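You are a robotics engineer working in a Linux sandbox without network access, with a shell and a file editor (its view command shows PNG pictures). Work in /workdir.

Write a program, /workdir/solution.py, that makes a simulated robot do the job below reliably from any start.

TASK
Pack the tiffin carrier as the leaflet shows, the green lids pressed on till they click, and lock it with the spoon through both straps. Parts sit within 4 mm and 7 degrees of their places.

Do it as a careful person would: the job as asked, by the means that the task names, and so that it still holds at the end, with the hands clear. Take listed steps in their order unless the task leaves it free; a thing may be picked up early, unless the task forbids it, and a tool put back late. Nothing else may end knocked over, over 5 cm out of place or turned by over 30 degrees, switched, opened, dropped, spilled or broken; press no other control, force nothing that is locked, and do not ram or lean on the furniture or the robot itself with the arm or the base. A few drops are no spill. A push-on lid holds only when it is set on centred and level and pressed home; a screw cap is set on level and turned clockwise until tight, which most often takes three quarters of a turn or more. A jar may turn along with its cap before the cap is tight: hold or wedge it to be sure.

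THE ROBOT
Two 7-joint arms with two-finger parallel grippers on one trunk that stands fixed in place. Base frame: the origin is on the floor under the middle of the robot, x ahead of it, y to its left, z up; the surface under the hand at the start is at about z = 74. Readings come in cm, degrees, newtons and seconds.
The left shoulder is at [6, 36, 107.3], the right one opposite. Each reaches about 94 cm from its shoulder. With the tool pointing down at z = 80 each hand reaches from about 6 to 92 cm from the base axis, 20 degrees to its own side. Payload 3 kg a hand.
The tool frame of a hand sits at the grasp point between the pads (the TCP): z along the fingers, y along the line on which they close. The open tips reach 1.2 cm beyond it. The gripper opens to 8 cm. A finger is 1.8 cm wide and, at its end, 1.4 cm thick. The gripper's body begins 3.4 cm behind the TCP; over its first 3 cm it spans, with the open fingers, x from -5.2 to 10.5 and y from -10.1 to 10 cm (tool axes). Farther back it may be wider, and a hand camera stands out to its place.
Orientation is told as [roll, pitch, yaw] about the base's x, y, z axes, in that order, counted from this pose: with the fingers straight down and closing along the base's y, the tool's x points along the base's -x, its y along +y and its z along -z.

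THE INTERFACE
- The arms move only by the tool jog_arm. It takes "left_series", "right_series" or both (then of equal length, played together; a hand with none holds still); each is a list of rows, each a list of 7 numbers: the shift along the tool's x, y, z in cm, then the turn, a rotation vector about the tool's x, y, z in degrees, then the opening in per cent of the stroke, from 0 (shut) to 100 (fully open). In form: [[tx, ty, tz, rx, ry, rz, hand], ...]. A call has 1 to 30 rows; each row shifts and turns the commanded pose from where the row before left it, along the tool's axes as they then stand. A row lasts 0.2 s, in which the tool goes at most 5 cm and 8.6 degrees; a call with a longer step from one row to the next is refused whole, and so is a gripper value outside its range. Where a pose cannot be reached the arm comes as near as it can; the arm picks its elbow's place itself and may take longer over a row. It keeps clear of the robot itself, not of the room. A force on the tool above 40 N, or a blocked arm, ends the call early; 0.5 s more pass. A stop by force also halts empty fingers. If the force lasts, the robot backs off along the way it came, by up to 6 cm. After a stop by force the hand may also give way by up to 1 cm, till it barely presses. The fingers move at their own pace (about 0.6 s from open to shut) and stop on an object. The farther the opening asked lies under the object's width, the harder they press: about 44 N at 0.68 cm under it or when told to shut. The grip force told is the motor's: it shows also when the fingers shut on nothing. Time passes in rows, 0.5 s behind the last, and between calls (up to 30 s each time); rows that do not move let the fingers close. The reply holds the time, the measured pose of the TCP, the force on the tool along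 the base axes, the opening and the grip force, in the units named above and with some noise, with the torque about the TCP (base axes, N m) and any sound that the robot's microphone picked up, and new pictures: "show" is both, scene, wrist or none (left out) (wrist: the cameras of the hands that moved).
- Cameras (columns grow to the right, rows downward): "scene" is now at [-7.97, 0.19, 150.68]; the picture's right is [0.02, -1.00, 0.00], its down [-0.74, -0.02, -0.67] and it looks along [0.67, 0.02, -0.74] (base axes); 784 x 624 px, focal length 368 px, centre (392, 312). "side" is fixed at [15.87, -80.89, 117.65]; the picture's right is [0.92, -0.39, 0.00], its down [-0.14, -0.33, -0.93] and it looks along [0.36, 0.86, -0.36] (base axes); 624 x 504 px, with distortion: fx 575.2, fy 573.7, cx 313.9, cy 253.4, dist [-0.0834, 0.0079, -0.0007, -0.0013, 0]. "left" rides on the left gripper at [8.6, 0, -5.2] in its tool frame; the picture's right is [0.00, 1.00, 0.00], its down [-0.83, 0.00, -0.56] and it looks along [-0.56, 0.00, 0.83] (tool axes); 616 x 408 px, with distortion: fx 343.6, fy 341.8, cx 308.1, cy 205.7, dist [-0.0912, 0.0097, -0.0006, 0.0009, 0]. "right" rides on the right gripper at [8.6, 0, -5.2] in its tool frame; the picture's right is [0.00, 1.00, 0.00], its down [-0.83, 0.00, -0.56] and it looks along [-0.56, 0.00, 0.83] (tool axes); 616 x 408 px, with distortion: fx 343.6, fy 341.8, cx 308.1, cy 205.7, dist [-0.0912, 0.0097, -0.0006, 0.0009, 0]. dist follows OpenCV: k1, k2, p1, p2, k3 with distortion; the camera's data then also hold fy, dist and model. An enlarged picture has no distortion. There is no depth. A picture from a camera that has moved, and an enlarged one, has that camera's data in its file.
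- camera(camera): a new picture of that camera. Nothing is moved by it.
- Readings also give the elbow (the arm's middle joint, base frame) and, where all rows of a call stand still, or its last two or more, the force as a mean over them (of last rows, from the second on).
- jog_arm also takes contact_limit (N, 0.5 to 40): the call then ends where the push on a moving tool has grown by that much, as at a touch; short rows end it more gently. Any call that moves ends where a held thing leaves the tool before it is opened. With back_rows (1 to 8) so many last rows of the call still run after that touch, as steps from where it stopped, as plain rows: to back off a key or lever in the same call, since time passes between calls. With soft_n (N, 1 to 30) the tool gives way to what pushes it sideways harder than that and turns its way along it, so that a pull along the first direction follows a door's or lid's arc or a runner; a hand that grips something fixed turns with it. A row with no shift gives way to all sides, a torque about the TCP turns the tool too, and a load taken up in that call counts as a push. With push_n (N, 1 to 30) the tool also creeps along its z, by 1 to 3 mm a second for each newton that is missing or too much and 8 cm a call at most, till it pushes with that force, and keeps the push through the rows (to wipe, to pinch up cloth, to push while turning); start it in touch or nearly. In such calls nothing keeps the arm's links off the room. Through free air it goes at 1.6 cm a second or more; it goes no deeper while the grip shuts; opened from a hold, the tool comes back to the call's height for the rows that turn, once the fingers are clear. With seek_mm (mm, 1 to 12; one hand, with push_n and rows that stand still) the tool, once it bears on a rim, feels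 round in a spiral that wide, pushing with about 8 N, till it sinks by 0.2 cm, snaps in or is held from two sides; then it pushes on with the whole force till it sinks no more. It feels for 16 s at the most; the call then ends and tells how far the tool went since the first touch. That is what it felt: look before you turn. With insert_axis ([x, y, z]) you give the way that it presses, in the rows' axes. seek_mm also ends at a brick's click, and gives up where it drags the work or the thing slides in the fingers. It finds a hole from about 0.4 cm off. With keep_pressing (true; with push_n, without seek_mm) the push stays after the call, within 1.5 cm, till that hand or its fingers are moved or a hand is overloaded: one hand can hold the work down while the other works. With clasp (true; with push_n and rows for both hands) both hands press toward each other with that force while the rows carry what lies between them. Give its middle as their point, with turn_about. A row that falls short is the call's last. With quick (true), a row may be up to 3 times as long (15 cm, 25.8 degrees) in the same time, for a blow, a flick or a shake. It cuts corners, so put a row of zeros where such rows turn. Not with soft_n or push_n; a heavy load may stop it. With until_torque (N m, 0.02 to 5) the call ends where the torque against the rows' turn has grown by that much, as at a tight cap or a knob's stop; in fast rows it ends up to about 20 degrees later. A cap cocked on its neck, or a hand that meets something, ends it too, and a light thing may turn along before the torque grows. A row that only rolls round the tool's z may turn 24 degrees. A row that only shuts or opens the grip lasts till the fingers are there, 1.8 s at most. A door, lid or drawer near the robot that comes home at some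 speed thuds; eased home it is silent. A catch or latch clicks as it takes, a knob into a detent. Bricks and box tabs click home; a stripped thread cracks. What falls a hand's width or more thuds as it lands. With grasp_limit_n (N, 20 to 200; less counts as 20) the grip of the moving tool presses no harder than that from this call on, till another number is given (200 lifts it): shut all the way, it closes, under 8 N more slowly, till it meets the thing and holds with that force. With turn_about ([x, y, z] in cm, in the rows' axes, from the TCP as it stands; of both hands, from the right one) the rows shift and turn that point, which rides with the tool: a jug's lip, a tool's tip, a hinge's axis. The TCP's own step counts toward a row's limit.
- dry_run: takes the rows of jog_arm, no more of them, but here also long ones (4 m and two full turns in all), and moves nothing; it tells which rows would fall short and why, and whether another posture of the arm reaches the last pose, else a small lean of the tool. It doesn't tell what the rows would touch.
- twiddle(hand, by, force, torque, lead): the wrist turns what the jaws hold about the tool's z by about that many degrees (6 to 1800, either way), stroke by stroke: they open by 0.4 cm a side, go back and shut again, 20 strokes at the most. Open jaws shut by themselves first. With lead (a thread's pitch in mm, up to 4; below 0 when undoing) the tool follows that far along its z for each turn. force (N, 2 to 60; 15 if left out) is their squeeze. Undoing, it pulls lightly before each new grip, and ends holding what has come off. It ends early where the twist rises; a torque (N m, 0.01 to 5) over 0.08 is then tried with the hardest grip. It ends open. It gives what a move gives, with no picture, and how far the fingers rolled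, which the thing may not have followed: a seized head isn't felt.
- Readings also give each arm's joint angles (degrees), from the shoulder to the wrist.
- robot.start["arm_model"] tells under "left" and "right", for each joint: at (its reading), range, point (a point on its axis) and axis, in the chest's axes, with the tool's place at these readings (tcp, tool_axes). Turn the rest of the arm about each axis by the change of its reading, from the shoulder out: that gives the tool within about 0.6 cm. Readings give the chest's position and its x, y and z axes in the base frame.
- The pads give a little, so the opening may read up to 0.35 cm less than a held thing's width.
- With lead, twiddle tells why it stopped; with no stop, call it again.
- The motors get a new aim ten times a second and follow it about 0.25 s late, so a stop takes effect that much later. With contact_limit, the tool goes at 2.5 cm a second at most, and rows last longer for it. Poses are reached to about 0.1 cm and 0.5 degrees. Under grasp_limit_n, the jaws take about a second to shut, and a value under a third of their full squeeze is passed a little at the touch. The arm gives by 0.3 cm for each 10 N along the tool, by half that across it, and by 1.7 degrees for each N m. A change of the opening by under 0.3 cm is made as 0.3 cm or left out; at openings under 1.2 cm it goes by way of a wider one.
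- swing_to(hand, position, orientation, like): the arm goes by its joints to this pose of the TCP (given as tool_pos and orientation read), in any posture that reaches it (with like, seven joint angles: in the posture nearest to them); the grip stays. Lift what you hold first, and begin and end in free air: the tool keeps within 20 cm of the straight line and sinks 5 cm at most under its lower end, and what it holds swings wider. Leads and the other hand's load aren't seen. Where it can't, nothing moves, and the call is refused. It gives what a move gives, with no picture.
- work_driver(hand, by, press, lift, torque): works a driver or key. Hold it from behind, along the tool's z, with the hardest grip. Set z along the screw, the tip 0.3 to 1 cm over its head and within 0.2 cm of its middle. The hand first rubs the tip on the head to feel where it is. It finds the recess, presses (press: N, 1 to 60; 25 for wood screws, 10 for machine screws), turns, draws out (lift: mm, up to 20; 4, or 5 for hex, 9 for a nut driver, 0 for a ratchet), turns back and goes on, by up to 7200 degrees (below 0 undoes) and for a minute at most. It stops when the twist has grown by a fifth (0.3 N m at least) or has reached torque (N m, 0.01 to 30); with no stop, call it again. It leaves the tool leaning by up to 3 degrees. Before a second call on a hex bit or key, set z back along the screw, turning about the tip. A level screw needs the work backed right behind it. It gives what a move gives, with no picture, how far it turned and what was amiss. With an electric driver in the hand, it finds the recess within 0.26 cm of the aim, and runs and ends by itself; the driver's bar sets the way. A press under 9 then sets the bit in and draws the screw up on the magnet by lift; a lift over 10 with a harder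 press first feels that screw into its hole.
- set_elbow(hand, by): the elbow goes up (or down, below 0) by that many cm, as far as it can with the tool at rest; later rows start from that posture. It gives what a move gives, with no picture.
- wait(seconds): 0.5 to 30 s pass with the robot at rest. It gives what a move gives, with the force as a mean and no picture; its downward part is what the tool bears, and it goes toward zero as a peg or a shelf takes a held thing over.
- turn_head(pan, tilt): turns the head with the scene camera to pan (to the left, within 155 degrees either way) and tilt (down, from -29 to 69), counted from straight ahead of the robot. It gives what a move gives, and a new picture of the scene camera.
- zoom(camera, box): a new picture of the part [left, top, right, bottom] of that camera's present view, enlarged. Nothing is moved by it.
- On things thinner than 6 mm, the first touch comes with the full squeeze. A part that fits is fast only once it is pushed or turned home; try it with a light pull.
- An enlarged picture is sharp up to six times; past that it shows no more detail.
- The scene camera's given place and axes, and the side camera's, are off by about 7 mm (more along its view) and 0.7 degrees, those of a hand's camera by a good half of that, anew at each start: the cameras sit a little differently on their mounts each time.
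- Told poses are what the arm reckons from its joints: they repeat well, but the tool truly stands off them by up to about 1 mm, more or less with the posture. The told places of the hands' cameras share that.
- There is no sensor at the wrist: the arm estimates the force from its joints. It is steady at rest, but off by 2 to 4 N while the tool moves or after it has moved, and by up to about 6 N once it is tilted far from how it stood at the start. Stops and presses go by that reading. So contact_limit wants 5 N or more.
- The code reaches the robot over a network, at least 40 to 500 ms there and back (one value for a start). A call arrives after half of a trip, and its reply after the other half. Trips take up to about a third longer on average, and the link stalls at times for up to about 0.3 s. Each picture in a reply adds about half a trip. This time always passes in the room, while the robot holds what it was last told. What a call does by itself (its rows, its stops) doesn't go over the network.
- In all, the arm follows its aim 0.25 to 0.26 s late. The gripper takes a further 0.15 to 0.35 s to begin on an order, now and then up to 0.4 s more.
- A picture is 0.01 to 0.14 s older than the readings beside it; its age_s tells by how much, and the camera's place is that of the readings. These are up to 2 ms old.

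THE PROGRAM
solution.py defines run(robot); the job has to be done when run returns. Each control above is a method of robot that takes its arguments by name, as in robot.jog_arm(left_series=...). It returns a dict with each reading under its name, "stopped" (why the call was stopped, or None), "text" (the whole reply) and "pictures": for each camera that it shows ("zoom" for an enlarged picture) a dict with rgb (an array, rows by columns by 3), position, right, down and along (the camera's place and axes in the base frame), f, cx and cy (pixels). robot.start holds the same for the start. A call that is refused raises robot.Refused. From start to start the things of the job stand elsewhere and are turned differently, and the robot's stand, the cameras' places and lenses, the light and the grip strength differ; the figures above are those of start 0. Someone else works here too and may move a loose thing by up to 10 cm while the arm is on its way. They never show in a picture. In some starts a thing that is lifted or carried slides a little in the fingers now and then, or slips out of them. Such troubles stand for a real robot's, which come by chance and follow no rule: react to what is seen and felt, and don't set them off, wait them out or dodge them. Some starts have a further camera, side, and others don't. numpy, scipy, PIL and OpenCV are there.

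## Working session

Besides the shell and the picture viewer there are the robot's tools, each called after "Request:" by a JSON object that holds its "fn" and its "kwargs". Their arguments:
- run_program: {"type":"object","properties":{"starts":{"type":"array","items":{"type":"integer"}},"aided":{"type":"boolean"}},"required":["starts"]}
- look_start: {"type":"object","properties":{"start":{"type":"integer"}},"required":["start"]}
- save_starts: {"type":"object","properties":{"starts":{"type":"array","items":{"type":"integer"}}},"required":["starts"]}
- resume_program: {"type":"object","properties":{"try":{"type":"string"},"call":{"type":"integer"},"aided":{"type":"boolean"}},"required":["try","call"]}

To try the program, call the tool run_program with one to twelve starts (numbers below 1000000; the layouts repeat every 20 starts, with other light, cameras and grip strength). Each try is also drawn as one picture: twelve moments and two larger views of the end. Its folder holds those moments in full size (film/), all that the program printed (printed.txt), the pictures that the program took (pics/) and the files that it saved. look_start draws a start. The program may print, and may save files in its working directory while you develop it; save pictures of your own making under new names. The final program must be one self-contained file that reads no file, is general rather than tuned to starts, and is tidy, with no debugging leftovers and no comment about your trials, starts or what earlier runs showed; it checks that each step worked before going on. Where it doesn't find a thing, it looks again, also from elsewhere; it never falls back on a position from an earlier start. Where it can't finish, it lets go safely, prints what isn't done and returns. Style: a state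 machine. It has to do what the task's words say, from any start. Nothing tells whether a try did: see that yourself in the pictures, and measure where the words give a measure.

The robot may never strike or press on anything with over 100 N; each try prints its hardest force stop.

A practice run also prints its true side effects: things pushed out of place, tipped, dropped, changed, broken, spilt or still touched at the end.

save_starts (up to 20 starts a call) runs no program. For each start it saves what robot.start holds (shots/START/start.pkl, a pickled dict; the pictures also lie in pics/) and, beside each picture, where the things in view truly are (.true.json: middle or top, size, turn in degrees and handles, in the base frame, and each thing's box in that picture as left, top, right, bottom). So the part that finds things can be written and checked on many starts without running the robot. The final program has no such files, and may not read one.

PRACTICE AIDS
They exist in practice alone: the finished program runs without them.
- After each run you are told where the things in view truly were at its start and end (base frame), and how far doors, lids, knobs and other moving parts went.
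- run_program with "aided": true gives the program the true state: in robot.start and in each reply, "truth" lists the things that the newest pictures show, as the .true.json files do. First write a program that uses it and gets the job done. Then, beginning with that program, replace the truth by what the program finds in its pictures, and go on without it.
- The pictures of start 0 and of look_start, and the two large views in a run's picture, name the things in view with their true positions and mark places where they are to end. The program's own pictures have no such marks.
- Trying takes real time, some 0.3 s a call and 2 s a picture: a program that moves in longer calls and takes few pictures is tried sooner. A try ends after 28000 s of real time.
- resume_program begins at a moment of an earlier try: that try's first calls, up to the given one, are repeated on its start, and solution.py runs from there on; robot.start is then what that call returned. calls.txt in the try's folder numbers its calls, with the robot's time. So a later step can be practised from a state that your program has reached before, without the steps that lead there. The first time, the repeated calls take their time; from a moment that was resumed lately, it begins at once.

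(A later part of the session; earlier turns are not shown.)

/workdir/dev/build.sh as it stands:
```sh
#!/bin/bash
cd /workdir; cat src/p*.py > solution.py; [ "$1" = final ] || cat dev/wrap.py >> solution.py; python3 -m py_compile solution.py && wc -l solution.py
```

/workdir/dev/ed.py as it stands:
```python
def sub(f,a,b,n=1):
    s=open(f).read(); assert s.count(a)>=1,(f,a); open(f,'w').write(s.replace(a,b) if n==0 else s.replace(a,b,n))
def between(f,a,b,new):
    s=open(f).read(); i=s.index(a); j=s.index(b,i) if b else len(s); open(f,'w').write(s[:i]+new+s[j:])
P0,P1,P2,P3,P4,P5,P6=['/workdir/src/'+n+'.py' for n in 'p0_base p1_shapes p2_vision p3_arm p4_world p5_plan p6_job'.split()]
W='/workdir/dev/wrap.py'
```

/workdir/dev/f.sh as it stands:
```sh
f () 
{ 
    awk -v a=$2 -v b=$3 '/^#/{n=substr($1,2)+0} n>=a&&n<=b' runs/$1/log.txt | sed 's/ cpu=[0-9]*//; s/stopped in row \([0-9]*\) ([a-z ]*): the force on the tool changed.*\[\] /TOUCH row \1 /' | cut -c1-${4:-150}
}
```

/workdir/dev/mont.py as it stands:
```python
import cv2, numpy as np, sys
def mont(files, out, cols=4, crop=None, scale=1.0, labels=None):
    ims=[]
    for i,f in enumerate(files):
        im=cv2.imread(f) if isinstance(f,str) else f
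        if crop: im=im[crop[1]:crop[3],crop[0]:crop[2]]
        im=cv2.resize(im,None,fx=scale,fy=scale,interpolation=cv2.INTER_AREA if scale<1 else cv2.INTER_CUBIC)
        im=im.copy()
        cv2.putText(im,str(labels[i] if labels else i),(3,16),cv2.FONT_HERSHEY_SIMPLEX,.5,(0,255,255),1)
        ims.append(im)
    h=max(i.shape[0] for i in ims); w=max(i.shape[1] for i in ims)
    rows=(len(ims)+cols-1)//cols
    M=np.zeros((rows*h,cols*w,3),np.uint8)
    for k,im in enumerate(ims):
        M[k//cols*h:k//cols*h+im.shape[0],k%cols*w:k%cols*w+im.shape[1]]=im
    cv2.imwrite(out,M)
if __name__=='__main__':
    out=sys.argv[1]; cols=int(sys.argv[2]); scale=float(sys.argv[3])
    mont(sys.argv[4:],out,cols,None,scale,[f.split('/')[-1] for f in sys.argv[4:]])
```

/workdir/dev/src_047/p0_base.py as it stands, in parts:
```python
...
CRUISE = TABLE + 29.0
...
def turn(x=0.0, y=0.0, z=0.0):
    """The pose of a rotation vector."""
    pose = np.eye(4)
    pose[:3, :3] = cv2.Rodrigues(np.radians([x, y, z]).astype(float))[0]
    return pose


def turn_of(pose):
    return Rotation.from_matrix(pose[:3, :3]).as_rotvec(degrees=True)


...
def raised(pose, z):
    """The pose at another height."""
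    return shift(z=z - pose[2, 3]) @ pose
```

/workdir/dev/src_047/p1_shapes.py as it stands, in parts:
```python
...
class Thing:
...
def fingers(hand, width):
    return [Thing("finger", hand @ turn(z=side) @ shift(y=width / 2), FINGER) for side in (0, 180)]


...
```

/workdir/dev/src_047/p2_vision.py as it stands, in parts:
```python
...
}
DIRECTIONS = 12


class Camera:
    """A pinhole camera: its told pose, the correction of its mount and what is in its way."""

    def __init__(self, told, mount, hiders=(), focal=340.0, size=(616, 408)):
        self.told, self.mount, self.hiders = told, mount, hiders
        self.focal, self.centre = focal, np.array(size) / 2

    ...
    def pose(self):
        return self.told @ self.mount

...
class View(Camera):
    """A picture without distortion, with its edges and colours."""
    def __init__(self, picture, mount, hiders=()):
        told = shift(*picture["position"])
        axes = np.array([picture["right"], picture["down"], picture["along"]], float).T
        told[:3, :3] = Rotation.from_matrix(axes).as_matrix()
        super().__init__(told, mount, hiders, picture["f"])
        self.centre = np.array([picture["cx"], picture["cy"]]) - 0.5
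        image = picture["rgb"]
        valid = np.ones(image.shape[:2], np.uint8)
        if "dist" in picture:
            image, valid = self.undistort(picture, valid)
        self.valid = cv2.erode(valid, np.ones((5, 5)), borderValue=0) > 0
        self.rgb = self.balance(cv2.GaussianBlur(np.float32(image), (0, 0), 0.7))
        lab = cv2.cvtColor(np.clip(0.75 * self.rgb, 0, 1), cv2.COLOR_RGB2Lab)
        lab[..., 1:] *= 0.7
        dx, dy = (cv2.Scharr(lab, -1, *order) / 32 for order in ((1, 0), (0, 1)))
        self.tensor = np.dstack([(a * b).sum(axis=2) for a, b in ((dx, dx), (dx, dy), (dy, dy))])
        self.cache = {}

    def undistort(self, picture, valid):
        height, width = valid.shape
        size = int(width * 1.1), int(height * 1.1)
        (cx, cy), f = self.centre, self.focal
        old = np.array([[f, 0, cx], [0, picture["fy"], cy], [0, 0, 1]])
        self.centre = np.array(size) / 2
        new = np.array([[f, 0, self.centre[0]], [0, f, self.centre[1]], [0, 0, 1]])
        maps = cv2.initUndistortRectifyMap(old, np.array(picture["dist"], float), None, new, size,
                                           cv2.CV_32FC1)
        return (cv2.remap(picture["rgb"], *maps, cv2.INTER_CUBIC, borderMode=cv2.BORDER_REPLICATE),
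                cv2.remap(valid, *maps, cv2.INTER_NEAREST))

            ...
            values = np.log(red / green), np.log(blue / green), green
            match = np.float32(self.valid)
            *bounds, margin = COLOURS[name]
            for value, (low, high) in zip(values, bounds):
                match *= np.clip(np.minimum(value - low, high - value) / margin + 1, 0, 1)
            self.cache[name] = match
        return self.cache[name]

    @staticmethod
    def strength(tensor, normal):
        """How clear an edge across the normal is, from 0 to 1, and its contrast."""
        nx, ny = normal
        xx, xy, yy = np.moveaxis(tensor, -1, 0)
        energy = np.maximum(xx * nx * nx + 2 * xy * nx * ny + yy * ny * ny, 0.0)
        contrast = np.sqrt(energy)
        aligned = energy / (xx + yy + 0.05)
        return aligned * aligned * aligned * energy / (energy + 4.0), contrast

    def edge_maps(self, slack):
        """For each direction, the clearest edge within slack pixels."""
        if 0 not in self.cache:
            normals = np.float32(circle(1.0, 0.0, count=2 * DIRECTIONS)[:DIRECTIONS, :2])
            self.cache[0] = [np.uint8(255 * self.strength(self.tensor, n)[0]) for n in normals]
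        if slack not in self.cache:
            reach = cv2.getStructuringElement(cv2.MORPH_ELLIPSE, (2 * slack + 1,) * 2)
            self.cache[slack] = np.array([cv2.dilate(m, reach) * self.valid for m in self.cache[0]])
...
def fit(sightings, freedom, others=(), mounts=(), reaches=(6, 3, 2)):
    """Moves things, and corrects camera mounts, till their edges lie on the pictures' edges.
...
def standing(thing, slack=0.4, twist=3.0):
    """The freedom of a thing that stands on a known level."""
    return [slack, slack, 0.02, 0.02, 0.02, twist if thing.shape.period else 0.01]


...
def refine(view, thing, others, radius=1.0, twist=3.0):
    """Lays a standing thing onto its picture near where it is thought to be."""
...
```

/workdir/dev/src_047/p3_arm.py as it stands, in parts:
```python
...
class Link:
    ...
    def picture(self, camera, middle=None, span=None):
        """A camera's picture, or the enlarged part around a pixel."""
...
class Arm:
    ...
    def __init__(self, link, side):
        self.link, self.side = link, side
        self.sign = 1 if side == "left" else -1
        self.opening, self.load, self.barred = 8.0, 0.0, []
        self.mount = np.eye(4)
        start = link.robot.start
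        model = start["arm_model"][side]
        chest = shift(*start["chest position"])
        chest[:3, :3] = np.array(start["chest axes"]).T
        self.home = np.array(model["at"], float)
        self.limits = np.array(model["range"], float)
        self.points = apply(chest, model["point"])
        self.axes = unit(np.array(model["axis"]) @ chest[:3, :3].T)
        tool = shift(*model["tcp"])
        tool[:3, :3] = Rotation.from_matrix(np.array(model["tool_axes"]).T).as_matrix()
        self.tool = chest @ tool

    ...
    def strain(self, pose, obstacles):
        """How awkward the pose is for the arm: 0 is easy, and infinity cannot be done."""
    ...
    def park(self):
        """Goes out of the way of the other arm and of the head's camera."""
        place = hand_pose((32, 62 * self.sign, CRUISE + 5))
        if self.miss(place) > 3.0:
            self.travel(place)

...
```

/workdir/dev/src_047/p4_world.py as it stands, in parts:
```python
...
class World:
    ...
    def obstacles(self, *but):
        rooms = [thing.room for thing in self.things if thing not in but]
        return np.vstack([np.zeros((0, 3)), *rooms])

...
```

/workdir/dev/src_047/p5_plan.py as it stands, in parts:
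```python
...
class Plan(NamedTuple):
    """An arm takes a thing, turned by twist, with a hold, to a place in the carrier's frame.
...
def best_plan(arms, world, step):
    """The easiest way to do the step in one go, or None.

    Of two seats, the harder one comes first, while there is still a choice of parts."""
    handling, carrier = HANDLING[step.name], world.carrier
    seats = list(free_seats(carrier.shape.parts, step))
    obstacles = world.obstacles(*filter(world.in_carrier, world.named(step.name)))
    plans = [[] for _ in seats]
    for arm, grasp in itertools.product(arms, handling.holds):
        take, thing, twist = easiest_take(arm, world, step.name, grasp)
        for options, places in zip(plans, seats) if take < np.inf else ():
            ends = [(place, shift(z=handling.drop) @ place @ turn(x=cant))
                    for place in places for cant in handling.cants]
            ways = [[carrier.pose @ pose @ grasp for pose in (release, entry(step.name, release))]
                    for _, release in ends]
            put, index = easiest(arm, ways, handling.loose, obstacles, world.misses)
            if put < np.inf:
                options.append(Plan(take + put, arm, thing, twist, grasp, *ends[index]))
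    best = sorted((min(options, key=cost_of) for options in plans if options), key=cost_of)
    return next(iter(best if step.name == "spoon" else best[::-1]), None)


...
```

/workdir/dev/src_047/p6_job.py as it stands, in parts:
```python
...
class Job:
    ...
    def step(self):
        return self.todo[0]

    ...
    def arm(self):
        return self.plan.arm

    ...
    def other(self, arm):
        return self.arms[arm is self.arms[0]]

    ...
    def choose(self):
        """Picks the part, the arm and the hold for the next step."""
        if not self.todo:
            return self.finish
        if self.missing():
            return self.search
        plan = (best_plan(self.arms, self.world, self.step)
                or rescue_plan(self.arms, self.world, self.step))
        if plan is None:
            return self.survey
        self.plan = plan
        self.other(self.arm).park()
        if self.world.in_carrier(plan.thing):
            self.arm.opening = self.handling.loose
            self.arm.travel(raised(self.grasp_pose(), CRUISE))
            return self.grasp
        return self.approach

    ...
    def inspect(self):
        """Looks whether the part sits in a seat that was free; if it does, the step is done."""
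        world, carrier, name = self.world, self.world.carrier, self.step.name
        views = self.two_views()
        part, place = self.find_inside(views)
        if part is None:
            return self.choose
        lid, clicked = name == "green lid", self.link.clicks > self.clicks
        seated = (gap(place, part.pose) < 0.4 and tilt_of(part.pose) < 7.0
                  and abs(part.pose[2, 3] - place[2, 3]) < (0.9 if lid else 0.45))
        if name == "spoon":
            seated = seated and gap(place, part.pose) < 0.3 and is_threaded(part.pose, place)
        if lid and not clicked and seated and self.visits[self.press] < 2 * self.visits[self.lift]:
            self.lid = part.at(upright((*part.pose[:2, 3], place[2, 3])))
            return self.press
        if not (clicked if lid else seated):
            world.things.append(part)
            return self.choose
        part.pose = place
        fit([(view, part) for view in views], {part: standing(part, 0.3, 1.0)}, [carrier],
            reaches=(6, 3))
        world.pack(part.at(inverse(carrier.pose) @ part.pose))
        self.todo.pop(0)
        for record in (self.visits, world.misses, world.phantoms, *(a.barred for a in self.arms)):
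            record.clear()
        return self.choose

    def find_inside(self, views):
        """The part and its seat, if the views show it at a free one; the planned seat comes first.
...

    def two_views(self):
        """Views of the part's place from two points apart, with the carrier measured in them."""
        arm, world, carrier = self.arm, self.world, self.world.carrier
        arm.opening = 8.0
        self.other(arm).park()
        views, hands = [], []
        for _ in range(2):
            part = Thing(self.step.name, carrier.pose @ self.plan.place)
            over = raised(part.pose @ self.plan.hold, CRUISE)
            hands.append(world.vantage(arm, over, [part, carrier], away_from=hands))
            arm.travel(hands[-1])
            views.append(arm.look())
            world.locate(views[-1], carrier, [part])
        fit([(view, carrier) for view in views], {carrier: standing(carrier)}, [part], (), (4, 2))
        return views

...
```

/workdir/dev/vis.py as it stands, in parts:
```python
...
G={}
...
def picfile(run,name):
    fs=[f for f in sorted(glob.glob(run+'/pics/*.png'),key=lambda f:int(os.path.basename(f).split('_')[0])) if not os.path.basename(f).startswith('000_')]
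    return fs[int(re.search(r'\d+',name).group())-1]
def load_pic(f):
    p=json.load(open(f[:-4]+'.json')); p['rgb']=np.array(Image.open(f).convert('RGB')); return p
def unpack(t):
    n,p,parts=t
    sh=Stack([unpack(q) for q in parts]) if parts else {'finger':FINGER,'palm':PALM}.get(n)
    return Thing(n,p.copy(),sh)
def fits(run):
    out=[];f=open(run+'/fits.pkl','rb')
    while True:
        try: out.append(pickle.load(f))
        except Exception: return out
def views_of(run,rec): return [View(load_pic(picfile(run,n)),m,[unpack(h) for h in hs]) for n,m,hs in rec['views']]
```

View /tmp/show.png

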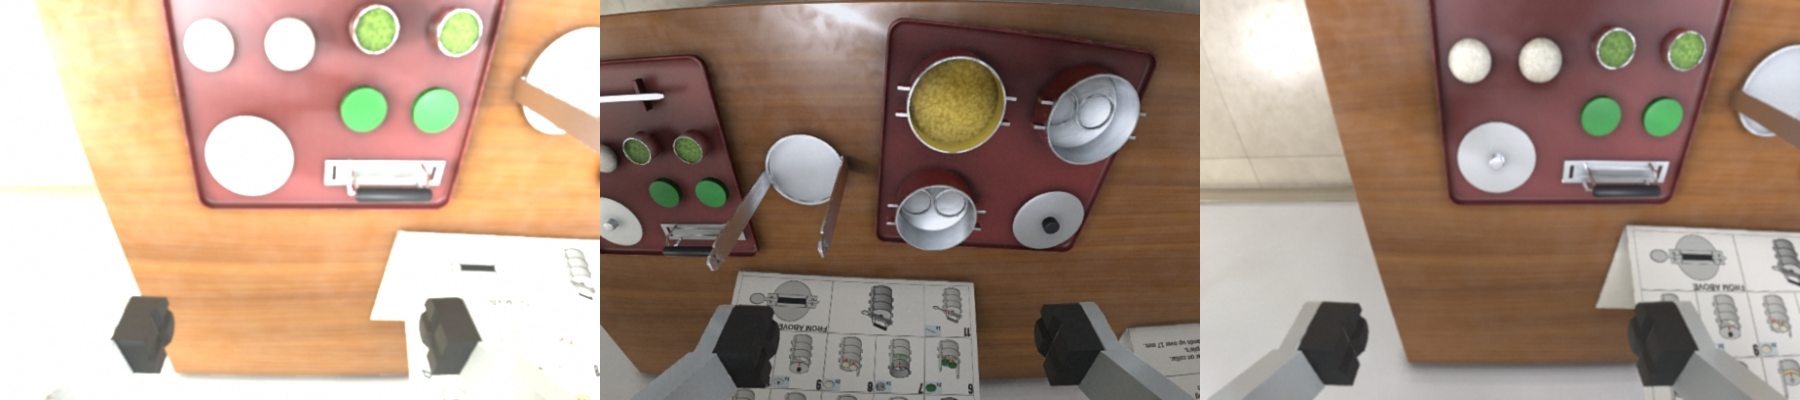

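```bash
cd /workdir && for r in 030 031 032 039 040 042 048; do for d in runs/${r}_*; do grep -o "The [a-z ]* slipped" $d/printed.txt | sed "s|^|$d |"; done; done > /tmp/slips.txt; cut -d' ' -f3- /tmp/slips.txt | sort | uniq -c | sort -rn; cut -d' ' -f1 /tmp/slips.txt | sort -u | wc -l; for r in 030 031 032 039 042 048; do for d in runs/${r}_*; do grep -B3 "RECOVER" $d/log.txt | awk -v d=${d#runs/} '/^#/&&!/RECOVER/{s=$3} /left the tool/{z=$NF} /RECOVER/{print d,s,$4,$5,z; z=""}'; done; done | awk '{printf "%s | ", $0} END{print ""}' | sed 's/_start/:/g; s/cpu=[0-9]*//g' | fold -w 200
```

```text
      7 empty tin slipped
      5 handle slipped
      3 tiffin lid slipped
      3 rice tin slipped
      3 chutney pot slipped
      2 spoon slipped
      2 idli slipped
      1 inner plate slipped
      1 green lid slipped
18
030:54  RECOVER tiffin 79.59] | 030:54  RECOVER tiffin 79.52] | 030:59  RECOVER idli 80.08] | 031:83  RECOVER rice 92.71] | 042:157  RECOVER green 95.5] | 042:158  RECOVER handle 94.37] | 042:162  REC
OVER empty 103.07] | 042:166  RECOVER empty 98.4] | 048:169  RECOVER idli  | 048:169  RECOVER tiffin 80.62] | 048:169  RECOVER spoon 100.9] | 048:173  RECOVER handle 83.09] | 048:173  RECOVER handle 8
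3.0] | 048:176  RECOVER chutney 89.66] | 048:176  RECOVER tiffin 80.43] | 048:177  RECOVER rice 83.21] | 048:177  RECOVER rice 83.28] | 048:177  RECOVER empty 94.15] | grep: runs/032_start100/log.txt: No such file or directory
grep: runs/032_start101/log.txt: No such file or directory
grep: runs/032_start102/log.txt: No such file or directory
grep: runs/032_start103/log.txt: No such file or directory
grep: runs/032_start104/log.txt: No such file or directory
grep: runs/032_start105/log.txt: No such file or directory
grep: runs/032_start106/log.txt: No such file or directory
grep: runs/032_start107/log.txt: No such file or directory
grep: runs/032_start108/log.txt: No such file or directory
grep: runs/032_start109/log.txt: No such file or directory
grep: runs/032_start110/log.txt: No such file or directory
grep: runs/032_start111/log.txt: No such file or directory
```

```bash
cd /workdir && for r in 030 031 032 039 042 048; do for d in runs/${r}_*; do awk -v d=${d#runs/} '/^#/{if($4=="RECOVER"){print d,s,$5,$6,"z="z,"dt="substr($2,3)-t0; z=""} if($4=="LIFT") t0=substr($2,3); s=$4} /left the tool/{z=$NF}' $d/log.txt; done; done | sed 's/_start/:/g; s/\]//' | awk '{printf "%s | ", $0} END{print ""}' | fold -w 200
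```

```text
030:54 LIFT tiffin lid z=79.59 dt=2 | 030:54 LIFT tiffin lid z=79.52 dt=2 | 030:59 LIFT idli  z=80.08 dt=2 | 031:83 CARRY rice tin z=92.71 dt=3 | 042:157 ALIGN green lid z=95.5 dt=12 | 042:158 CARRY h
andle  z=94.37 dt=4 | 042:162 CARRY empty tin z=103.07 dt=4 | 042:166 CARRY empty tin z=98.4 dt=4 | 048:169 CARRY idli  z= dt=8 | 048:169 LIFT tiffin lid z=80.62 dt=1 | 048:169 CARRY spoon  z=100.9 dt
=4 | 048:173 LIFT handle  z=83.09 dt=2 | 048:173 LIFT handle  z=83.0 dt=1 | 048:176 CARRY chutney pot z=89.66 dt=4 | 048:176 LIFT tiffin lid z=80.43 dt=1 | 048:177 LIFT rice tin z=83.21 dt=2 | 048:177
 LIFT rice tin z=83.28 dt=2 | 048:177 CARRY empty tin z=94.15 dt=3 | awk: fatal: cannot open file `runs/032_start100/log.txt' for reading: No such file or directory
awk: fatal: cannot open file `runs/032_start101/log.txt' for reading: No such file or directory
awk: fatal: cannot open file `runs/032_start102/log.txt' for reading: No such file or directory
awk: fatal: cannot open file `runs/032_start103/log.txt' for reading: No such file or directory
awk: fatal: cannot open file `runs/032_start104/log.txt' for reading: No such file or directory
awk: fatal: cannot open file `runs/032_start105/log.txt' for reading: No such file or directory
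awk: fatal: cannot open file `runs/032_start106/log.txt' for reading: No such file or directory
awk: fatal: cannot open file `runs/032_start107/log.txt' for reading: No such file or directory
awk: fatal: cannot open file `runs/032_start108/log.txt' for reading: No such file or directory
awk: fatal: cannot open file `runs/032_start109/log.txt' for reading: No such file or directory
awk: fatal: cannot open file `runs/032_start110/log.txt' for reading: No such file or directory
awk: fatal: cannot open file `runs/032_start111/log.txt' for reading: No such file or directory
```

```bash
cd /workdir && PYTHONPATH=dev python3 - <<'E'
from ed import *
sub(P2,'''        image = picture["rgb"]
        valid = np.ones(image.shape[:2], np.uint8)
        if "dist" in picture:
            image, valid = self.undistort(picture, valid)
''','''        image = self.trim_glare(picture["rgb"])
        valid = np.ones(image.shape[:2], np.uint8)
        if "dist" in picture:
            image, valid = self.undistort(picture, image, valid)
''')
sub(P2,'''    def undistort(self, picture, valid):''','''    @staticmethod
    def trim_glare(image):
        """In an overexposed picture white things look too large; takes a pixel off all round."""
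        if glare(image) < OVEREXPOSED:
            return image
        near = cv2.dilate(np.uint8(image.min(axis=2) > 250), np.ones((7, 7)))
        cross = cv2.getStructuringElement(cv2.MORPH_CROSS, (3, 3))
        return np.where(near[..., None], cv2.erode(image, cross), image)

    def undistort(self, picture, image, valid):''')
sub(P2,'cv2.remap(picture["rgb"], *maps','cv2.remap(image, *maps')
sub(P2,'''DIRECTIONS = 12

''','''DIRECTIONS = 12
OVEREXPOSED = 0.12


def glare(image):
    """The share of a picture that is burnt out."""
    return np.mean(image.min(axis=2) > 250)

''')
E
cat > /tmp/o.py <<'E'
import sys; sys.path.insert(0,'/workdir/dev')
from vis import *
run='/workdir/runs/048_start172'
R=fits(run)
r=[r for r in R if r['views'][0][0]=='p23r'][0]
for lim in (9,0.12):
    G['OVEREXPOSED']=lim
    mount=r['views'][0][1].copy()
    views=[View(load_pic(picfile(run,'p%d'%k)),mount,fingers(np.eye(4),8)[:0]) for k in (9,10,11,12)]
    group=[t for t in [unpack(r['thing']),*map(unpack,r['others'])] if t.pose[1,3]<-20 and t.name!='leaflet']
    mount[:]=np.eye(4)
    ms=fit(list(itertools.product(views,group)),{t:standing(t) for t in group},[],[(mount,[.4]*6)],(12,8,4,2))
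    print(lim,mount[:3,3].round(2),turn_of(mount).round(2),np.mean([m.quality for m in ms]).round(2))
    for q in R:
        if q['thing'][0]=='inner plate' and q['views'][0][0] in('p23r','p24r','p28r'):
            v=views_of(run,q)[0]; v.mount=mount; t=unpack(q['thing']); m=refine(v,t,[]); print('   ',q['views'][0][0],round(m.likeness,2),t.pose[:3,3].round(2))
for d in sorted(glob.glob('/workdir/runs/04[028]_*')):
    g=[(glare(cv2.imread(f)),os.path.basename(f)) for f in glob.glob(d+'/pics/*.png')]
    g.sort(); print(d[-3:],'%.2f %.2f %s'%(g[0][0],*g[-1]),end=' | ')
E
python3 /tmp/o.py
```

```text
9 [0.13 0.17 0.68] [-0.13 -0.02 -0.14] 0.66
    p23r 0.87 [ 64.04 -44.2   74.41]
    p24r 0.31 [ 64.24 -44.34  74.38]
    p28r 0.36 [ 63.92 -44.6   74.38]
0.12 [0.15 0.05 0.08] [-0.36 -0.05 -0.13] 0.73
    p23r 0.88 [ 64.04 -44.4   74.41]
    p24r 0.8 [ 64.02 -44.41  74.26]
    p28r 0.82 [ 64.12 -44.59  74.28]
143 0.00 0.03 466_right.png | 144 0.00 0.03 074_left.png | 145 0.00 0.07 419_left.png | 146 0.00 0.05 371_left.png | 147 0.00 0.07 026_left.png | 148 0.00 0.04 419_left.png | 149 0.00 0.05 025_left.png | 150 0.00 0.07 027_left.png | 151 0.00 0.06 577_zoom.png | 152 0.00 0.16 473_right.png | 153 0.00 0.04 000_scene.png | 154 0.00 0.09 633_left.png | 155 0.00 0.04 523_left.png | 156 0.00 0.04 390_left.png | 157 0.00 0.05 026_left.png | 158 0.00 0.05 392_left.png | 159 0.00 0.07 410_left.png | 160 0.00 0.04 054_zoom.png | 161 0.00 0.05 400_left.png | 162 0.00 0.04 047_right.png | 163 0.00 0.07 385_left.png | 164 0.00 0.05 026_left.png | 165 0.00 0.06 509_left.png | 166 0.00 0.04 026_left.png | 167 0.00 0.02 247_right.png | 168 0.00 0.04 405_left.png | 169 0.00 0.05 701_zoom.png | 170 0.00 0.05 027_left.png | 171 0.00 0.05 472_left.png | 172 0.00 0.45 191_right.png | 173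 0.00 0.06 025_left.png | 174 0.00 0.07 573_left.png | 175 0.00 0.05 381_left.png | 176 0.00 0.05 637_right.png | 177 0.00 0.04 430_left.png | 178 0.00 0.04 048_right.png | 
```

```bash
cd /workdir && dev/build.sh
```

```text
2265 solution.py
```

Request:
{"fn": "run_program", "kwargs": {"starts": [172]}}

```text
start 172: the program ran to its end; ended at 830 s after 506 calls; force stops 0; side effects: none; picture: runs/050_start172/film.png
truly, at the start (base frame, cm): tiffin carrier frame middle [54.8, -10.1, 83.3], turned 99.0 degrees; rice tin middle [44.3, 9.4, 77.0], turned -95.0 degrees; small inner plate middle [64.0, -44.5, 75.2], turned -90.0 degrees; empty tiffin tin middle [45.8, 25.8, 77.0], turned -95.0 degrees; empty tiffin tin middle [59.9, 8.1, 77.0], turned -95.0 degrees; tiffin lid middle [63.6, 26.3, 75.6], turned 141.0 degrees; tiffin handle middle [65.8, -28.9, 77.3], turned -90.0 degrees; long locking spoon middle [43.3, -35.8, 75.7], turned -90.0 degrees; chutney pot middle [50.3, -24.7, 75.7], turned -90.0 degrees; small white idli middle [51.8, -39.7, 75.5], turned -90.0 degrees; chutney pot middle [50.3, -32.2, 75.7], turned -90.0 degrees; small white idli middle [51.8, -47.2, 75.5], turned -90.0 degrees; green pot lid middle [58.1, -24.7, 74.9], turned -90.0 degrees; green pot lid middle [58.1, -32.2, 74.9], turned -90.0 degrees; lunch tray middle [54.8, -35.7, 74.9], turned -90.0 degrees; tin tray middle [52.8, 16.9, 74.7], turned -95.0 degrees
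truly, at the end (base frame, cm): tiffin carrier frame middle [54.8, -10.1, 83.3], turned 98.0 degrees; rice tin middle [54.8, -10.2, 77.0], turned -82.0 degrees; small inner plate middle [54.7, -10.2, 78.0], turned -52.0 degrees; empty tiffin tin middle [45.8, 25.8, 77.0], turned -95.0 degrees; empty tiffin tin middle [54.7, -10.1, 81.6], turned -82.0 degrees; tiffin lid middle [63.6, 26.3, 75.6], turned 141.0 degrees; tiffin handle middle [65.8, -28.9, 77.3], turned -90.0 degrees; long locking spoon middle [43.3, -35.8, 75.7], turned -90.0 degrees; chutney pot middle [50.3, -24.7, 75.7], turned -90.0 degrees; small white idli middle [51.8, -39.7, 75.5], turned -90.0 degrees; chutney pot middle [54.4, -7.6, 80.9], turned -111.0 degrees; small white idli middle [51.8, -47.2, 75.5], turned -90.0 degrees; green pot lid middle [58.1, -24.7, 74.9], turned -90.0 degrees; green pot lid middle [58.1, -32.2, 74.9], turned -90.0 degrees; yellow t-shirt middle [60.4, 66.7, 76.8], its own corners (two of the hem, then the upper outer ends) [[58.1, 61.6, 74.1], [52.6, 71.8, 74.2], [52.2, 71.1, 74.2], [65.1, 64.3, 74.1]], the middle of its top edge [66.2, 71.5, 74.5], 19% lying open
The rice tin slipped out of the hand.
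search rice tin #59; search chutney pot #213; search chutney pot #312; give_up chutney pot #504; Not done: chutney pot, chutney pot, green lid, green lid, empty tin, idli, idli, tiffin lid, handle, spoon
t=830 cpu=84 calls=506
```

```bash
cd /workdir && source dev/f.sh; f 050_start172 100 325 170 | grep -v "feel\|grip"
```

```text
#100 t=188 CHOOSE inner plate
   plan right cost 2.2  lean -2 [64.0,-44.3,74.4] yaw 90 place [0.1,0.05,3.2] -150
#101 t=194 APPROACH inner plate
   loc p27r inner plate L0.88 q0.88 n105 d [-0.0,-0.04,0.0] -0.0  
   loc p27r green lid L0.72 q0.72 n48 d [0.11,-0.04,0.0] -0.0  
   loc p27r idli L0.77 q0.77 n46 d [-0.08,0.19,0.0] 0.0  
   loc p27r idli L0.78 q0.78 n51 d [-0.01,0.12,0.0] -0.0  
   loc p28r inner plate L0.47 q0.47 n220 d [-0.12,-0.04,-0.02] 0.0  
#107 t=202 GRASP inner plate
#113 t=212 LIFT inner plate
#114 t=214 CARRY inner plate
   free ['p29r'] inner plate L0.47 d [0.0,0.09,-0.31] [-0.5,0.9,0.0] 
   loc p29r carrier L0.55 q0.55 n603 d [0.05,-0.13,-0.03] -0.9  
#117 t=220 ALIGN inner plate
   free ['p30r'] inner plate L0.58 d [0.0,-0.13,-0.02] [0.5,-0.2,-0.0] 
   loc p30r carrier L0.46 q0.46 n562 d [-0.26,0.08,-0.01] 0.8  
#126 t=233 LOWER inner plate
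   loc p31r carrier L0.30 q0.30 n881 d [0.35,-0.14,-0.04] 1.9  
#131 t=246 RELEASE inner plate
#134 t=253 INSPECT inner plate
   loc p32r carrier L0.37 q0.37 n719 d [-0.05,0.05,0.02] 0.1  
   loc p33r carrier L0.48 q0.48 n718 d [0.22,-0.08,-0.01] -0.4  
   free ['p32r', 'p33r'] inner plate L0.45 d [-0.15,-0.01,-0.29] [-2.2,-1.4,-0.0] 
#139 t=259 CHOOSE empty tin
   plan left cost 0.0  lean 0 [59.9,8.0,74.4] yaw -95 place [0.0,0.0,5.0] 0
#140 t=263 APPROACH empty tin
   loc p34l empty tin L0.71 q0.71 n476 d [-0.03,-0.0,0.01] -0.0  
   loc p34l carrier L0.64 q0.64 n542 d [-0.02,0.06,0.05] 0.3  
   loc p35l empty tin L0.77 q0.77 n798 d [0.0,0.01,0.0] -0.1  
#146 t=272 GRASP empty tin
#152 t=283 LIFT empty tin
#153 t=286 CARRY empty tin
   free ['p36l'] empty tin L0.57 d [0.14,-0.03,-0.03] [0.0,-0.2,-1.1] 
   loc p36l carrier L0.67 q0.67 n718 d [0.09,-0.0,0.01] -0.0  
#156 t=290 ALIGN empty tin
   free ['p37l'] empty tin L0.62 d [0.03,-0.0,-0.02] [-0.1,-0.1,0.1] 
   loc p37l carrier L0.60 q0.60 n507 d [0.01,-0.03,-0.01] -0.2  
#165 t=303 LOWER empty tin
#168 t=314 RELEASE empty tin
#171 t=320 INSPECT empty tin
   loc p38l carrier L0.56 q0.56 n469 d [-0.01,0.0,0.0] 0.2  
   loc p39l carrier L0.54 q0.54 n471 d [-0.02,0.02,-0.01] -0.2  
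   free ['p38l', 'p39l'] empty tin L0.74 d [-0.0,-0.05,0.02] [0.0,-0.2,-0.1] 
#176 t=326 CHOOSE chutney pot
   plan right cost 5.0  lean 14 [50.4,-32.2,74.4] yaw -45 place [-2.56,-0.05,5.6] 15
#177 t=330 APPROACH chutney pot
   loc p40r chutney pot L0.54 q0.65 n69 d [-0.16,0.08,0.0] -0.0  
   loc p40r chutney pot L0.63 q0.63 n74 d [-0.09,-0.03,0.0] -0.0  
   loc p40r green lid L0.56 q0.56 n48 d [-0.08,-0.17,0.0] 0.0  
   loc p40r green lid L0.65 q0.65 n45 d [-0.23,-0.07,-0.0] -0.0  
   loc p40r carrier L0.35 q0.35 n903 d [0.14,0.06,-0.0] -1.7  
   loc p40r spoon L0.68 q0.68 n222 d [0.17,0.23,0.0] -0.4  
   loc p40r idli L0.73 q0.73 n43 d [-0.2,-0.11,-0.0] -0.0  
   loc p41r chutney pot L0.68 q0.68 n159 d [0.1,-0.07,-0.02] -0.0  
#183 t=340 GRASP chutney pot
#189 t=351 LIFT chutney pot
#190 t=354 CARRY chutney pot
   free ['p42r'] chutney pot L0.53 d [0.0,0.04,-0.25] [-0.1,0.9,0.0] 
   loc p42r carrier L0.30 q0.30 n951 d [-0.19,0.14,-0.01] 1.2  
#193 t=359 ALIGN chutney pot
   free ['p43r'] chutney pot L0.52 d [0.0,0.01,-0.01] [-0.1,0.3,0.0] 
   loc p43r carrier L0.37 q0.37 n887 d [0.01,-0.0,-0.02] 1.2  
#200 t=369 LOWER chutney pot
   loc p44r carrier L0.33 q0.33 n752 d [0.03,0.11,0.0] 2.2  
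#205 t=380 RELEASE chutney pot
#208 t=387 INSPECT chutney pot
   loc p45r carrier L0.29 q0.29 n1031 d [0.1,-0.04,0.02] -1.1  
   loc p46r carrier L0.28 q0.28 n970 d [-0.15,0.13,0.0] -0.4  NOT FOUND
   free ['p45r', 'p46r'] chutney pot L0.35 d [-0.15,0.11,-0.43] [3.7,3.4,0.0] 
   free ['p45r', 'p46r'] chutney pot L0.04 d [0.02,-0.22,0.0] [1.6,0.2,-0.0] 
#213 t=393 CHOOSE chutney pot
#213 t=393 SEARCH chutney pot
   fallen ['p47r', 'p48r'] chutney pot [0.59,0.59,0.59] False
   find p47r chutney pot [0.0,0.0]
   find p50S chutney pot [0.0,0.0,0.0]
   fallen ['p53r', 'p54r'] chutney pot [0.31,0.31,0.31] False
   find p53r chutney pot []
   fallen ['p55r', 'p56r'] chutney pot [0.31,0.28,0.22] False
   find p55r chutney pot []
   fallen ['p57r', 'p58r'] chutney pot [0.32] False
   find p57r chutney pot [0.0]
   fallen ['p59r', 'p60r'] chutney pot [0.52,0.52,0.52] False
   find p59r chutney pot [0.0,0.0]
   fallen ['p61l', 'p62l'] chutney pot [0.45,0.42,0.34] False
   find p61l chutney pot [0.0]
   fallen ['p63l', 'p64l'] chutney pot [0.63,0.62,0.62] False
   find p63l chutney pot [0.0,0.0]
   fallen ['p65l', 'p66l'] chutney pot [] False
   find p65l chutney pot []
   fallen ['p67l', 'p68l'] chutney pot [] False
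   find p67l chutney pot []
   fallen ['p69l', 'p70l'] chutney pot [] False
   find p69l chutney pot []
   fallen ['p71l', 'p72l'] chutney pot [] False
   find p71l chutney pot []
#306 t=530 INSPECT chutney pot
   loc p73r carrier L0.31 q0.31 n1013 d [0.04,-0.06,0.03] 0.5  
   loc p74r carrier L0.27 q0.27 n974 d [-0.14,0.14,-0.0] -0.4  NOT FOUND
   free ['p73r', 'p74r'] chutney pot L0.33 d [-0.11,0.15,-0.45] [3.5,2.8,-0.0] 
   free ['p73r', 'p74r'] chutney pot L0.05 d [-0.04,-0.21,0.01] [1.5,-0.4,0.0] 
#312 t=541 CHOOSE chutney pot
#312 t=541 SEARCH chutney pot
   fallen ['p75r', 'p76r'] chutney pot [0.57,0.57,0.57] False
   find p75r chutney pot [0.0,0.0]
   find p78S chutney pot [0.0,0.0,0.0]
   fallen ['p81r', 'p82r'] chutney pot [0.3,0.29,0.28] False
   find p81r chutney pot []
   fallen ['p83r', 'p84r'] chutney pot [0.08,0.07,0.07] False
   find p83r chutney pot [0.09]
   fallen ['p85r', 'p86r'] chutney pot [0.27,0.18,0.0] False
   find p85r chutney pot [0.0]
   fallen ['p87r', 'p88r'] chutney pot [0.53,0.52,0.0] False
   find p87r chutney pot [0.0]
   fallen ['p89l', 'p90l'] chutney pot [0.47,0.44,0.0] False
   find p89l chutney pot [0.0]
   fallen ['p91l', 'p92l'] chutney pot [0.63,0.62,0.62] False
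   find p91l chutney pot [0.0,0.0]
   fallen ['p93l', 'p94l'] chutney pot [] False
   find p93l chutney pot []
   fallen ['p95l', 'p96l'] chutney pot [] False
   find p95l chutney pot []
   fallen ['p97l', 'p98l'] chutney pot [] False
   find p97l chutney pot []
   fallen ['p99l', 'p100l'] chutney pot [] False
   find p99l chutney pot []
```

```bash
cd /workdir && PYTHONPATH=dev python3 - <<'E'
from ed import *
sub(P2,'''OVEREXPOSED = 0.12


def glare(image):
    """The share of a picture that is burnt out."""
    return np.mean(image.min(axis=2) > 250)

''','''

def is_overexposed(image):
    return np.mean(image.min(axis=2) > 250) > 0.12


def trim_glare(image):
    """In an overexposed picture white things look too large; this takes a pixel off all round."""
    if not is_overexposed(image):
        return image
    near = cv2.dilate(np.uint8(image.min(axis=2) > 250), np.ones((7, 7)))
    return np.where(near[..., None], cv2.erode(image, np.ones((3, 3))), image)

''')
between(P2,'''    @staticmethod
    def trim_glare''','''    def undistort''','')
sub(P2,'self.trim_glare(','trim_glare(')
sub(P3,'''        model = start["arm_model"][side]
''','''        self.dazzled = is_overexposed(start["pictures"][side]["rgb"])
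        model = start["arm_model"][side]
''')
sub(P5,'''                options.append(Plan(take + put, arm, thing, twist, grasp, *ends[index]))
''','''                cost = take + put + 20.0 * arm.dazzled
                options.append(Plan(cost, arm, thing, twist, grasp, *ends[index]))
''')
sub(P6,'''        views = self.two_views()
        part, place = self.find_inside(views)
        if part is None:
            return self.choose
''','''        for arm in sorted((self.arm, self.other(self.arm)), key=lambda arm: arm.dazzled):
            views = self.two_views(arm)
            part, place = self.find_inside(views)
            if part is not None:
                break
        else:
            return self.choose
''')
between(P6,'    def two_views(self):','            hands.append(','''    def two_views(self, arm):
        """Views of the part's place from two points apart, with the carrier measured in them."""
        world, carrier = self.world, self.world.carrier
        arm.opening = 8.0
        self.other(arm).park()
        views, hands = [], []
        for _ in range(2):
            part = Thing(self.step.name, carrier.pose @ self.plan.place)
            overs = [raised(part.pose @ turn(z=yaw) @ self.plan.hold, CRUISE) for yaw in (0, 180)]
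            over = overs[arm is not self.arm and int(np.argmin(
                [arm.strain(pose, world.obstacles()) for pose in overs]))]
''')
E
grep -n "def two_views" -A22 src/p6_job.py; grep -n "^def is_overexposed" -B4 -A14 src/p2_vision.py
```

```text
520:    def two_views(self, arm):
521-        """Views of the part's place from two points apart, with the carrier measured in them."""
522-        world, carrier = self.world, self.world.carrier
523-        arm.opening = 8.0
524-        self.other(arm).park()
525-        views, hands = [], []
526-        for _ in range(2):
527-            part = Thing(self.step.name, carrier.pose @ self.plan.place)
528-            overs = [raised(part.pose @ turn(z=yaw) @ self.plan.hold, CRUISE) for yaw in (0, 180)]
529-            over = overs[arm is not self.arm and int(np.argmin(
530-                [arm.strain(pose, world.obstacles()) for pose in overs]))]
531-            hands.append(world.vantage(arm, over, [part, carrier], away_from=hands))
532-            arm.travel(hands[-1])
533-            views.append(arm.look())
534-            world.locate(views[-1], carrier, [part])
535-        fit([(view, carrier) for view in views], {carrier: standing(carrier)}, [part], (), (4, 2))
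536-        return views
537-
538-    def press(self):
539-        """Presses the lid with the shut fingers, harder each time, and listens for its click."""
540-        choice = press_pose([self.arm, self.other(self.arm)], self.world, self.lid)
541-        if choice is None:
542-            return self.give_up
17-}
18-DIRECTIONS = 12
19-
20-
21:def is_overexposed(image):
22-    return np.mean(image.min(axis=2) > 250) > 0.12
23-
24-
25-def trim_glare(image):
26-    """In an overexposed picture white things look too large; this takes a pixel off all round."""
27-    if not is_overexposed(image):
28-        return image
29-    near = cv2.dilate(np.uint8(image.min(axis=2) > 250), np.ones((7, 7)))
30-    return np.where(near[..., None], cv2.erode(image, np.ones((3, 3))), image)
31-
32-
33-class Camera:
34-    """A pinhole camera: its told pose, the correction of its mount and what is in its way."""
35-
```

```bash
cd /workdir && PYTHONPATH=dev python3 - <<'E'
from ed import *
sub(P6,'''            over = overs[arm is not self.arm and int(np.argmin(
                [arm.strain(pose, world.obstacles()) for pose in overs]))]
''','''            over = min(overs, key=lambda pose: arm.strain(pose, world.obstacles()) > 2.0)
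''')
E
dev/build.sh
```

```text
2268 solution.py
```

Request:
{"fn": "run_program", "kwargs": {"starts": [172]}}

```text
start 172: the program ran to its end; ended at 1462 s after 787 calls; force stops 0; side effects: none; picture: runs/051_start172/film.png
truly, at the start (base frame, cm): tiffin carrier frame middle [54.8, -10.1, 83.3], turned 99.0 degrees; rice tin middle [44.3, 9.4, 77.0], turned -95.0 degrees; small inner plate middle [64.0, -44.5, 75.2], turned -90.0 degrees; empty tiffin tin middle [45.8, 25.8, 77.0], turned -95.0 degrees; empty tiffin tin middle [59.9, 8.1, 77.0], turned -95.0 degrees; tiffin lid middle [63.6, 26.3, 75.6], turned 141.0 degrees; tiffin handle middle [65.8, -28.9, 77.3], turned -90.0 degrees; long locking spoon middle [43.3, -35.8, 75.7], turned -90.0 degrees; chutney pot middle [50.3, -24.7, 75.7], turned -90.0 degrees; small white idli middle [51.8, -39.7, 75.5], turned -90.0 degrees; chutney pot middle [50.3, -32.2, 75.7], turned -90.0 degrees; small white idli middle [51.8, -47.2, 75.5], turned -90.0 degrees; green pot lid middle [58.1, -24.7, 74.9], turned -90.0 degrees; green pot lid middle [58.1, -32.2, 74.9], turned -90.0 degrees; lunch tray middle [54.8, -35.7, 74.9], turned -90.0 degrees; tin tray middle [52.8, 16.9, 74.7], turned -95.0 degrees
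truly, at the end (base frame, cm): tiffin carrier frame middle [54.8, -10.1, 83.3], turned 98.0 degrees; rice tin middle [54.8, -10.1, 77.0], turned -82.0 degrees; small inner plate middle [54.8, -10.1, 78.0], turned -52.0 degrees; empty tiffin tin middle [54.8, -10.1, 86.2], turned -81.0 degrees; empty tiffin tin middle [54.9, -10.1, 81.6], turned -82.0 degrees; tiffin lid middle [63.6, 26.3, 75.6], turned 141.0 degrees; tiffin handle middle [65.8, -28.9, 77.3], turned -90.0 degrees; long locking spoon middle [43.3, -35.8, 75.7], turned -90.0 degrees; chutney pot middle [54.6, -7.6, 80.9], turned 116.0 degrees; small white idli middle [54.4, -7.6, 85.3], turned 124.0 degrees; chutney pot middle [55.2, -12.6, 80.9], turned -138.0 degrees; small white idli middle [52.5, -47.2, 75.5], turned -91.0 degrees; green pot lid middle [55.2, -12.6, 82.3], turned 54.0 degrees; green pot lid middle [54.6, -7.6, 82.3], turned -53.0 degrees; yellow t-shirt middle [60.4, 66.7, 76.8], its own corners (two of the hem, then the upper outer ends) [[58.1, 61.6, 74.1], [52.6, 71.8, 74.2], [52.2, 71.1, 74.2], [65.1, 64.3, 74.1]], the middle of its top edge [66.2, 71.5, 74.5], 19% lying open
set_aside idli #397; search idli #404; set_aside idli #473; search idli #480; set_aside idli #505; search idli #512; give_up idli #787; Not done: idli, tiffin lid, handle, spoon
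t=1461 cpu=103 calls=787
```

```bash
cd /workdir && PYTHONPATH=dev python3 - <<'E'
from ed import *
sub(P5,'''                cost = take + put + 20.0 * arm.dazzled
                options.append(Plan(cost, arm, thing, twist, grasp, *ends[index]))
''','''                options.append(Plan(take + put, arm, thing, twist, grasp, *ends[index]))
''')
sub(P6,'''        """Picks the part, the arm and the hold for the next step."""
''','''        """Picks the part, the arm and the hold for the next step.

        An arm whose camera is dazzled only fetches parts for the other."""
''')
sub(P6,'''        plan = (best_plan(self.arms, self.world, self.step)
''','''        packers = [arm for arm in self.arms if not arm.dazzled] or self.arms
        plan = (best_plan(packers, self.world, self.step)
''')
E
dev/build.sh
```

```text
2270 solution.py
```

Request:
{"fn": "run_program", "kwargs": {"starts": [172]}}

```text
start 172: the program ran to its end; ended at 3175 s after 1433 calls; force stops 1, the hardest at 40 N; side effects: none; picture: runs/052_start172/film.png
truly, at the start (base frame, cm): tiffin carrier frame middle [54.8, -10.1, 83.3], turned 99.0 degrees; rice tin middle [44.3, 9.4, 77.0], turned -95.0 degrees; small inner plate middle [64.0, -44.5, 75.2], turned -90.0 degrees; empty tiffin tin middle [45.8, 25.8, 77.0], turned -95.0 degrees; empty tiffin tin middle [59.9, 8.1, 77.0], turned -95.0 degrees; tiffin lid middle [63.6, 26.3, 75.6], turned 141.0 degrees; tiffin handle middle [65.8, -28.9, 77.3], turned -90.0 degrees; long locking spoon middle [43.3, -35.8, 75.7], turned -90.0 degrees; chutney pot middle [50.3, -24.7, 75.7], turned -90.0 degrees; small white idli middle [51.8, -39.7, 75.5], turned -90.0 degrees; chutney pot middle [50.3, -32.2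, 75.7], turned -90.0 degrees; small white idli middle [51.8, -47.2, 75.5], turned -90.0 degrees; green pot lid middle [58.1, -24.7, 74.9], turned -90.0 degrees; green pot lid middle [58.1, -32.2, 74.9], turned -90.0 degrees; lunch tray middle [54.8, -35.7, 74.9], turned -90.0 degrees; tin tray middle [52.8, 16.9, 74.7], turned -95.0 degrees
truly, at the end (base frame, cm): tiffin carrier frame middle [54.9, -10.1, 83.3], turned 98.0 degrees; rice tin middle [54.9, -10.1, 77.0], turned -81.0 degrees; small inner plate middle [55.0, -10.1, 78.0], turned -39.0 degrees; empty tiffin tin middle [54.9, -9.9, 86.2], turned -82.0 degrees; empty tiffin tin middle [54.9, -10.0, 81.6], turned -82.0 degrees; tiffin lid middle [54.9, -10.0, 89.4], turned 40.0 degrees; tiffin handle middle [65.8, -28.9, 77.3], turned -90.0 degrees; long locking spoon middle [43.3, -35.8, 75.7], turned -90.0 degrees; chutney pot middle [55.4, -12.5, 80.9], turned -37.0 degrees; small white idli middle [55.3, -12.5, 85.3], turned -67.0 degrees; chutney pot middle [54.4, -7.4, 80.9], turned 57.0 degrees; small white idli middle [54.6, -7.5, 85.3], turned 126.0 degrees; green pot lid middle [54.4, -7.4, 82.2], turned -51.0 degrees; green pot lid middle [55.4, -12.5, 82.2], turned -142.0 degrees; yellow t-shirt middle [60.4, 66.7, 76.8], its own corners (two of the hem, then the upper outer ends) [[58.1, 61.6, 74.1], [52.6, 71.8, 74.2], [52.2, 71.1, 74.2], [65.1, 64.3, 74.1]], the middle of its top edge [66.2, 71.5, 74.5], 19% lying open
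rescue; set_aside inner plate #93; A move was held up.
set_aside chutney pot #193; search chutney pot #213; The chutney pot slipped out of the hand.
search chutney pot #270; rescue; set_aside green lid #330; rescue; set_aside green lid #417; rescue; set_aside idli #533; rescue; set_aside idli #612; rescue; search handle #710; rescue; search handle #729; rescue; rescue; rescue; rescue; rescue; rescue; rescue; rescue; give_up handle #1431; Not done: handle, spoon
t=3175 cpu=958 calls=1433
```

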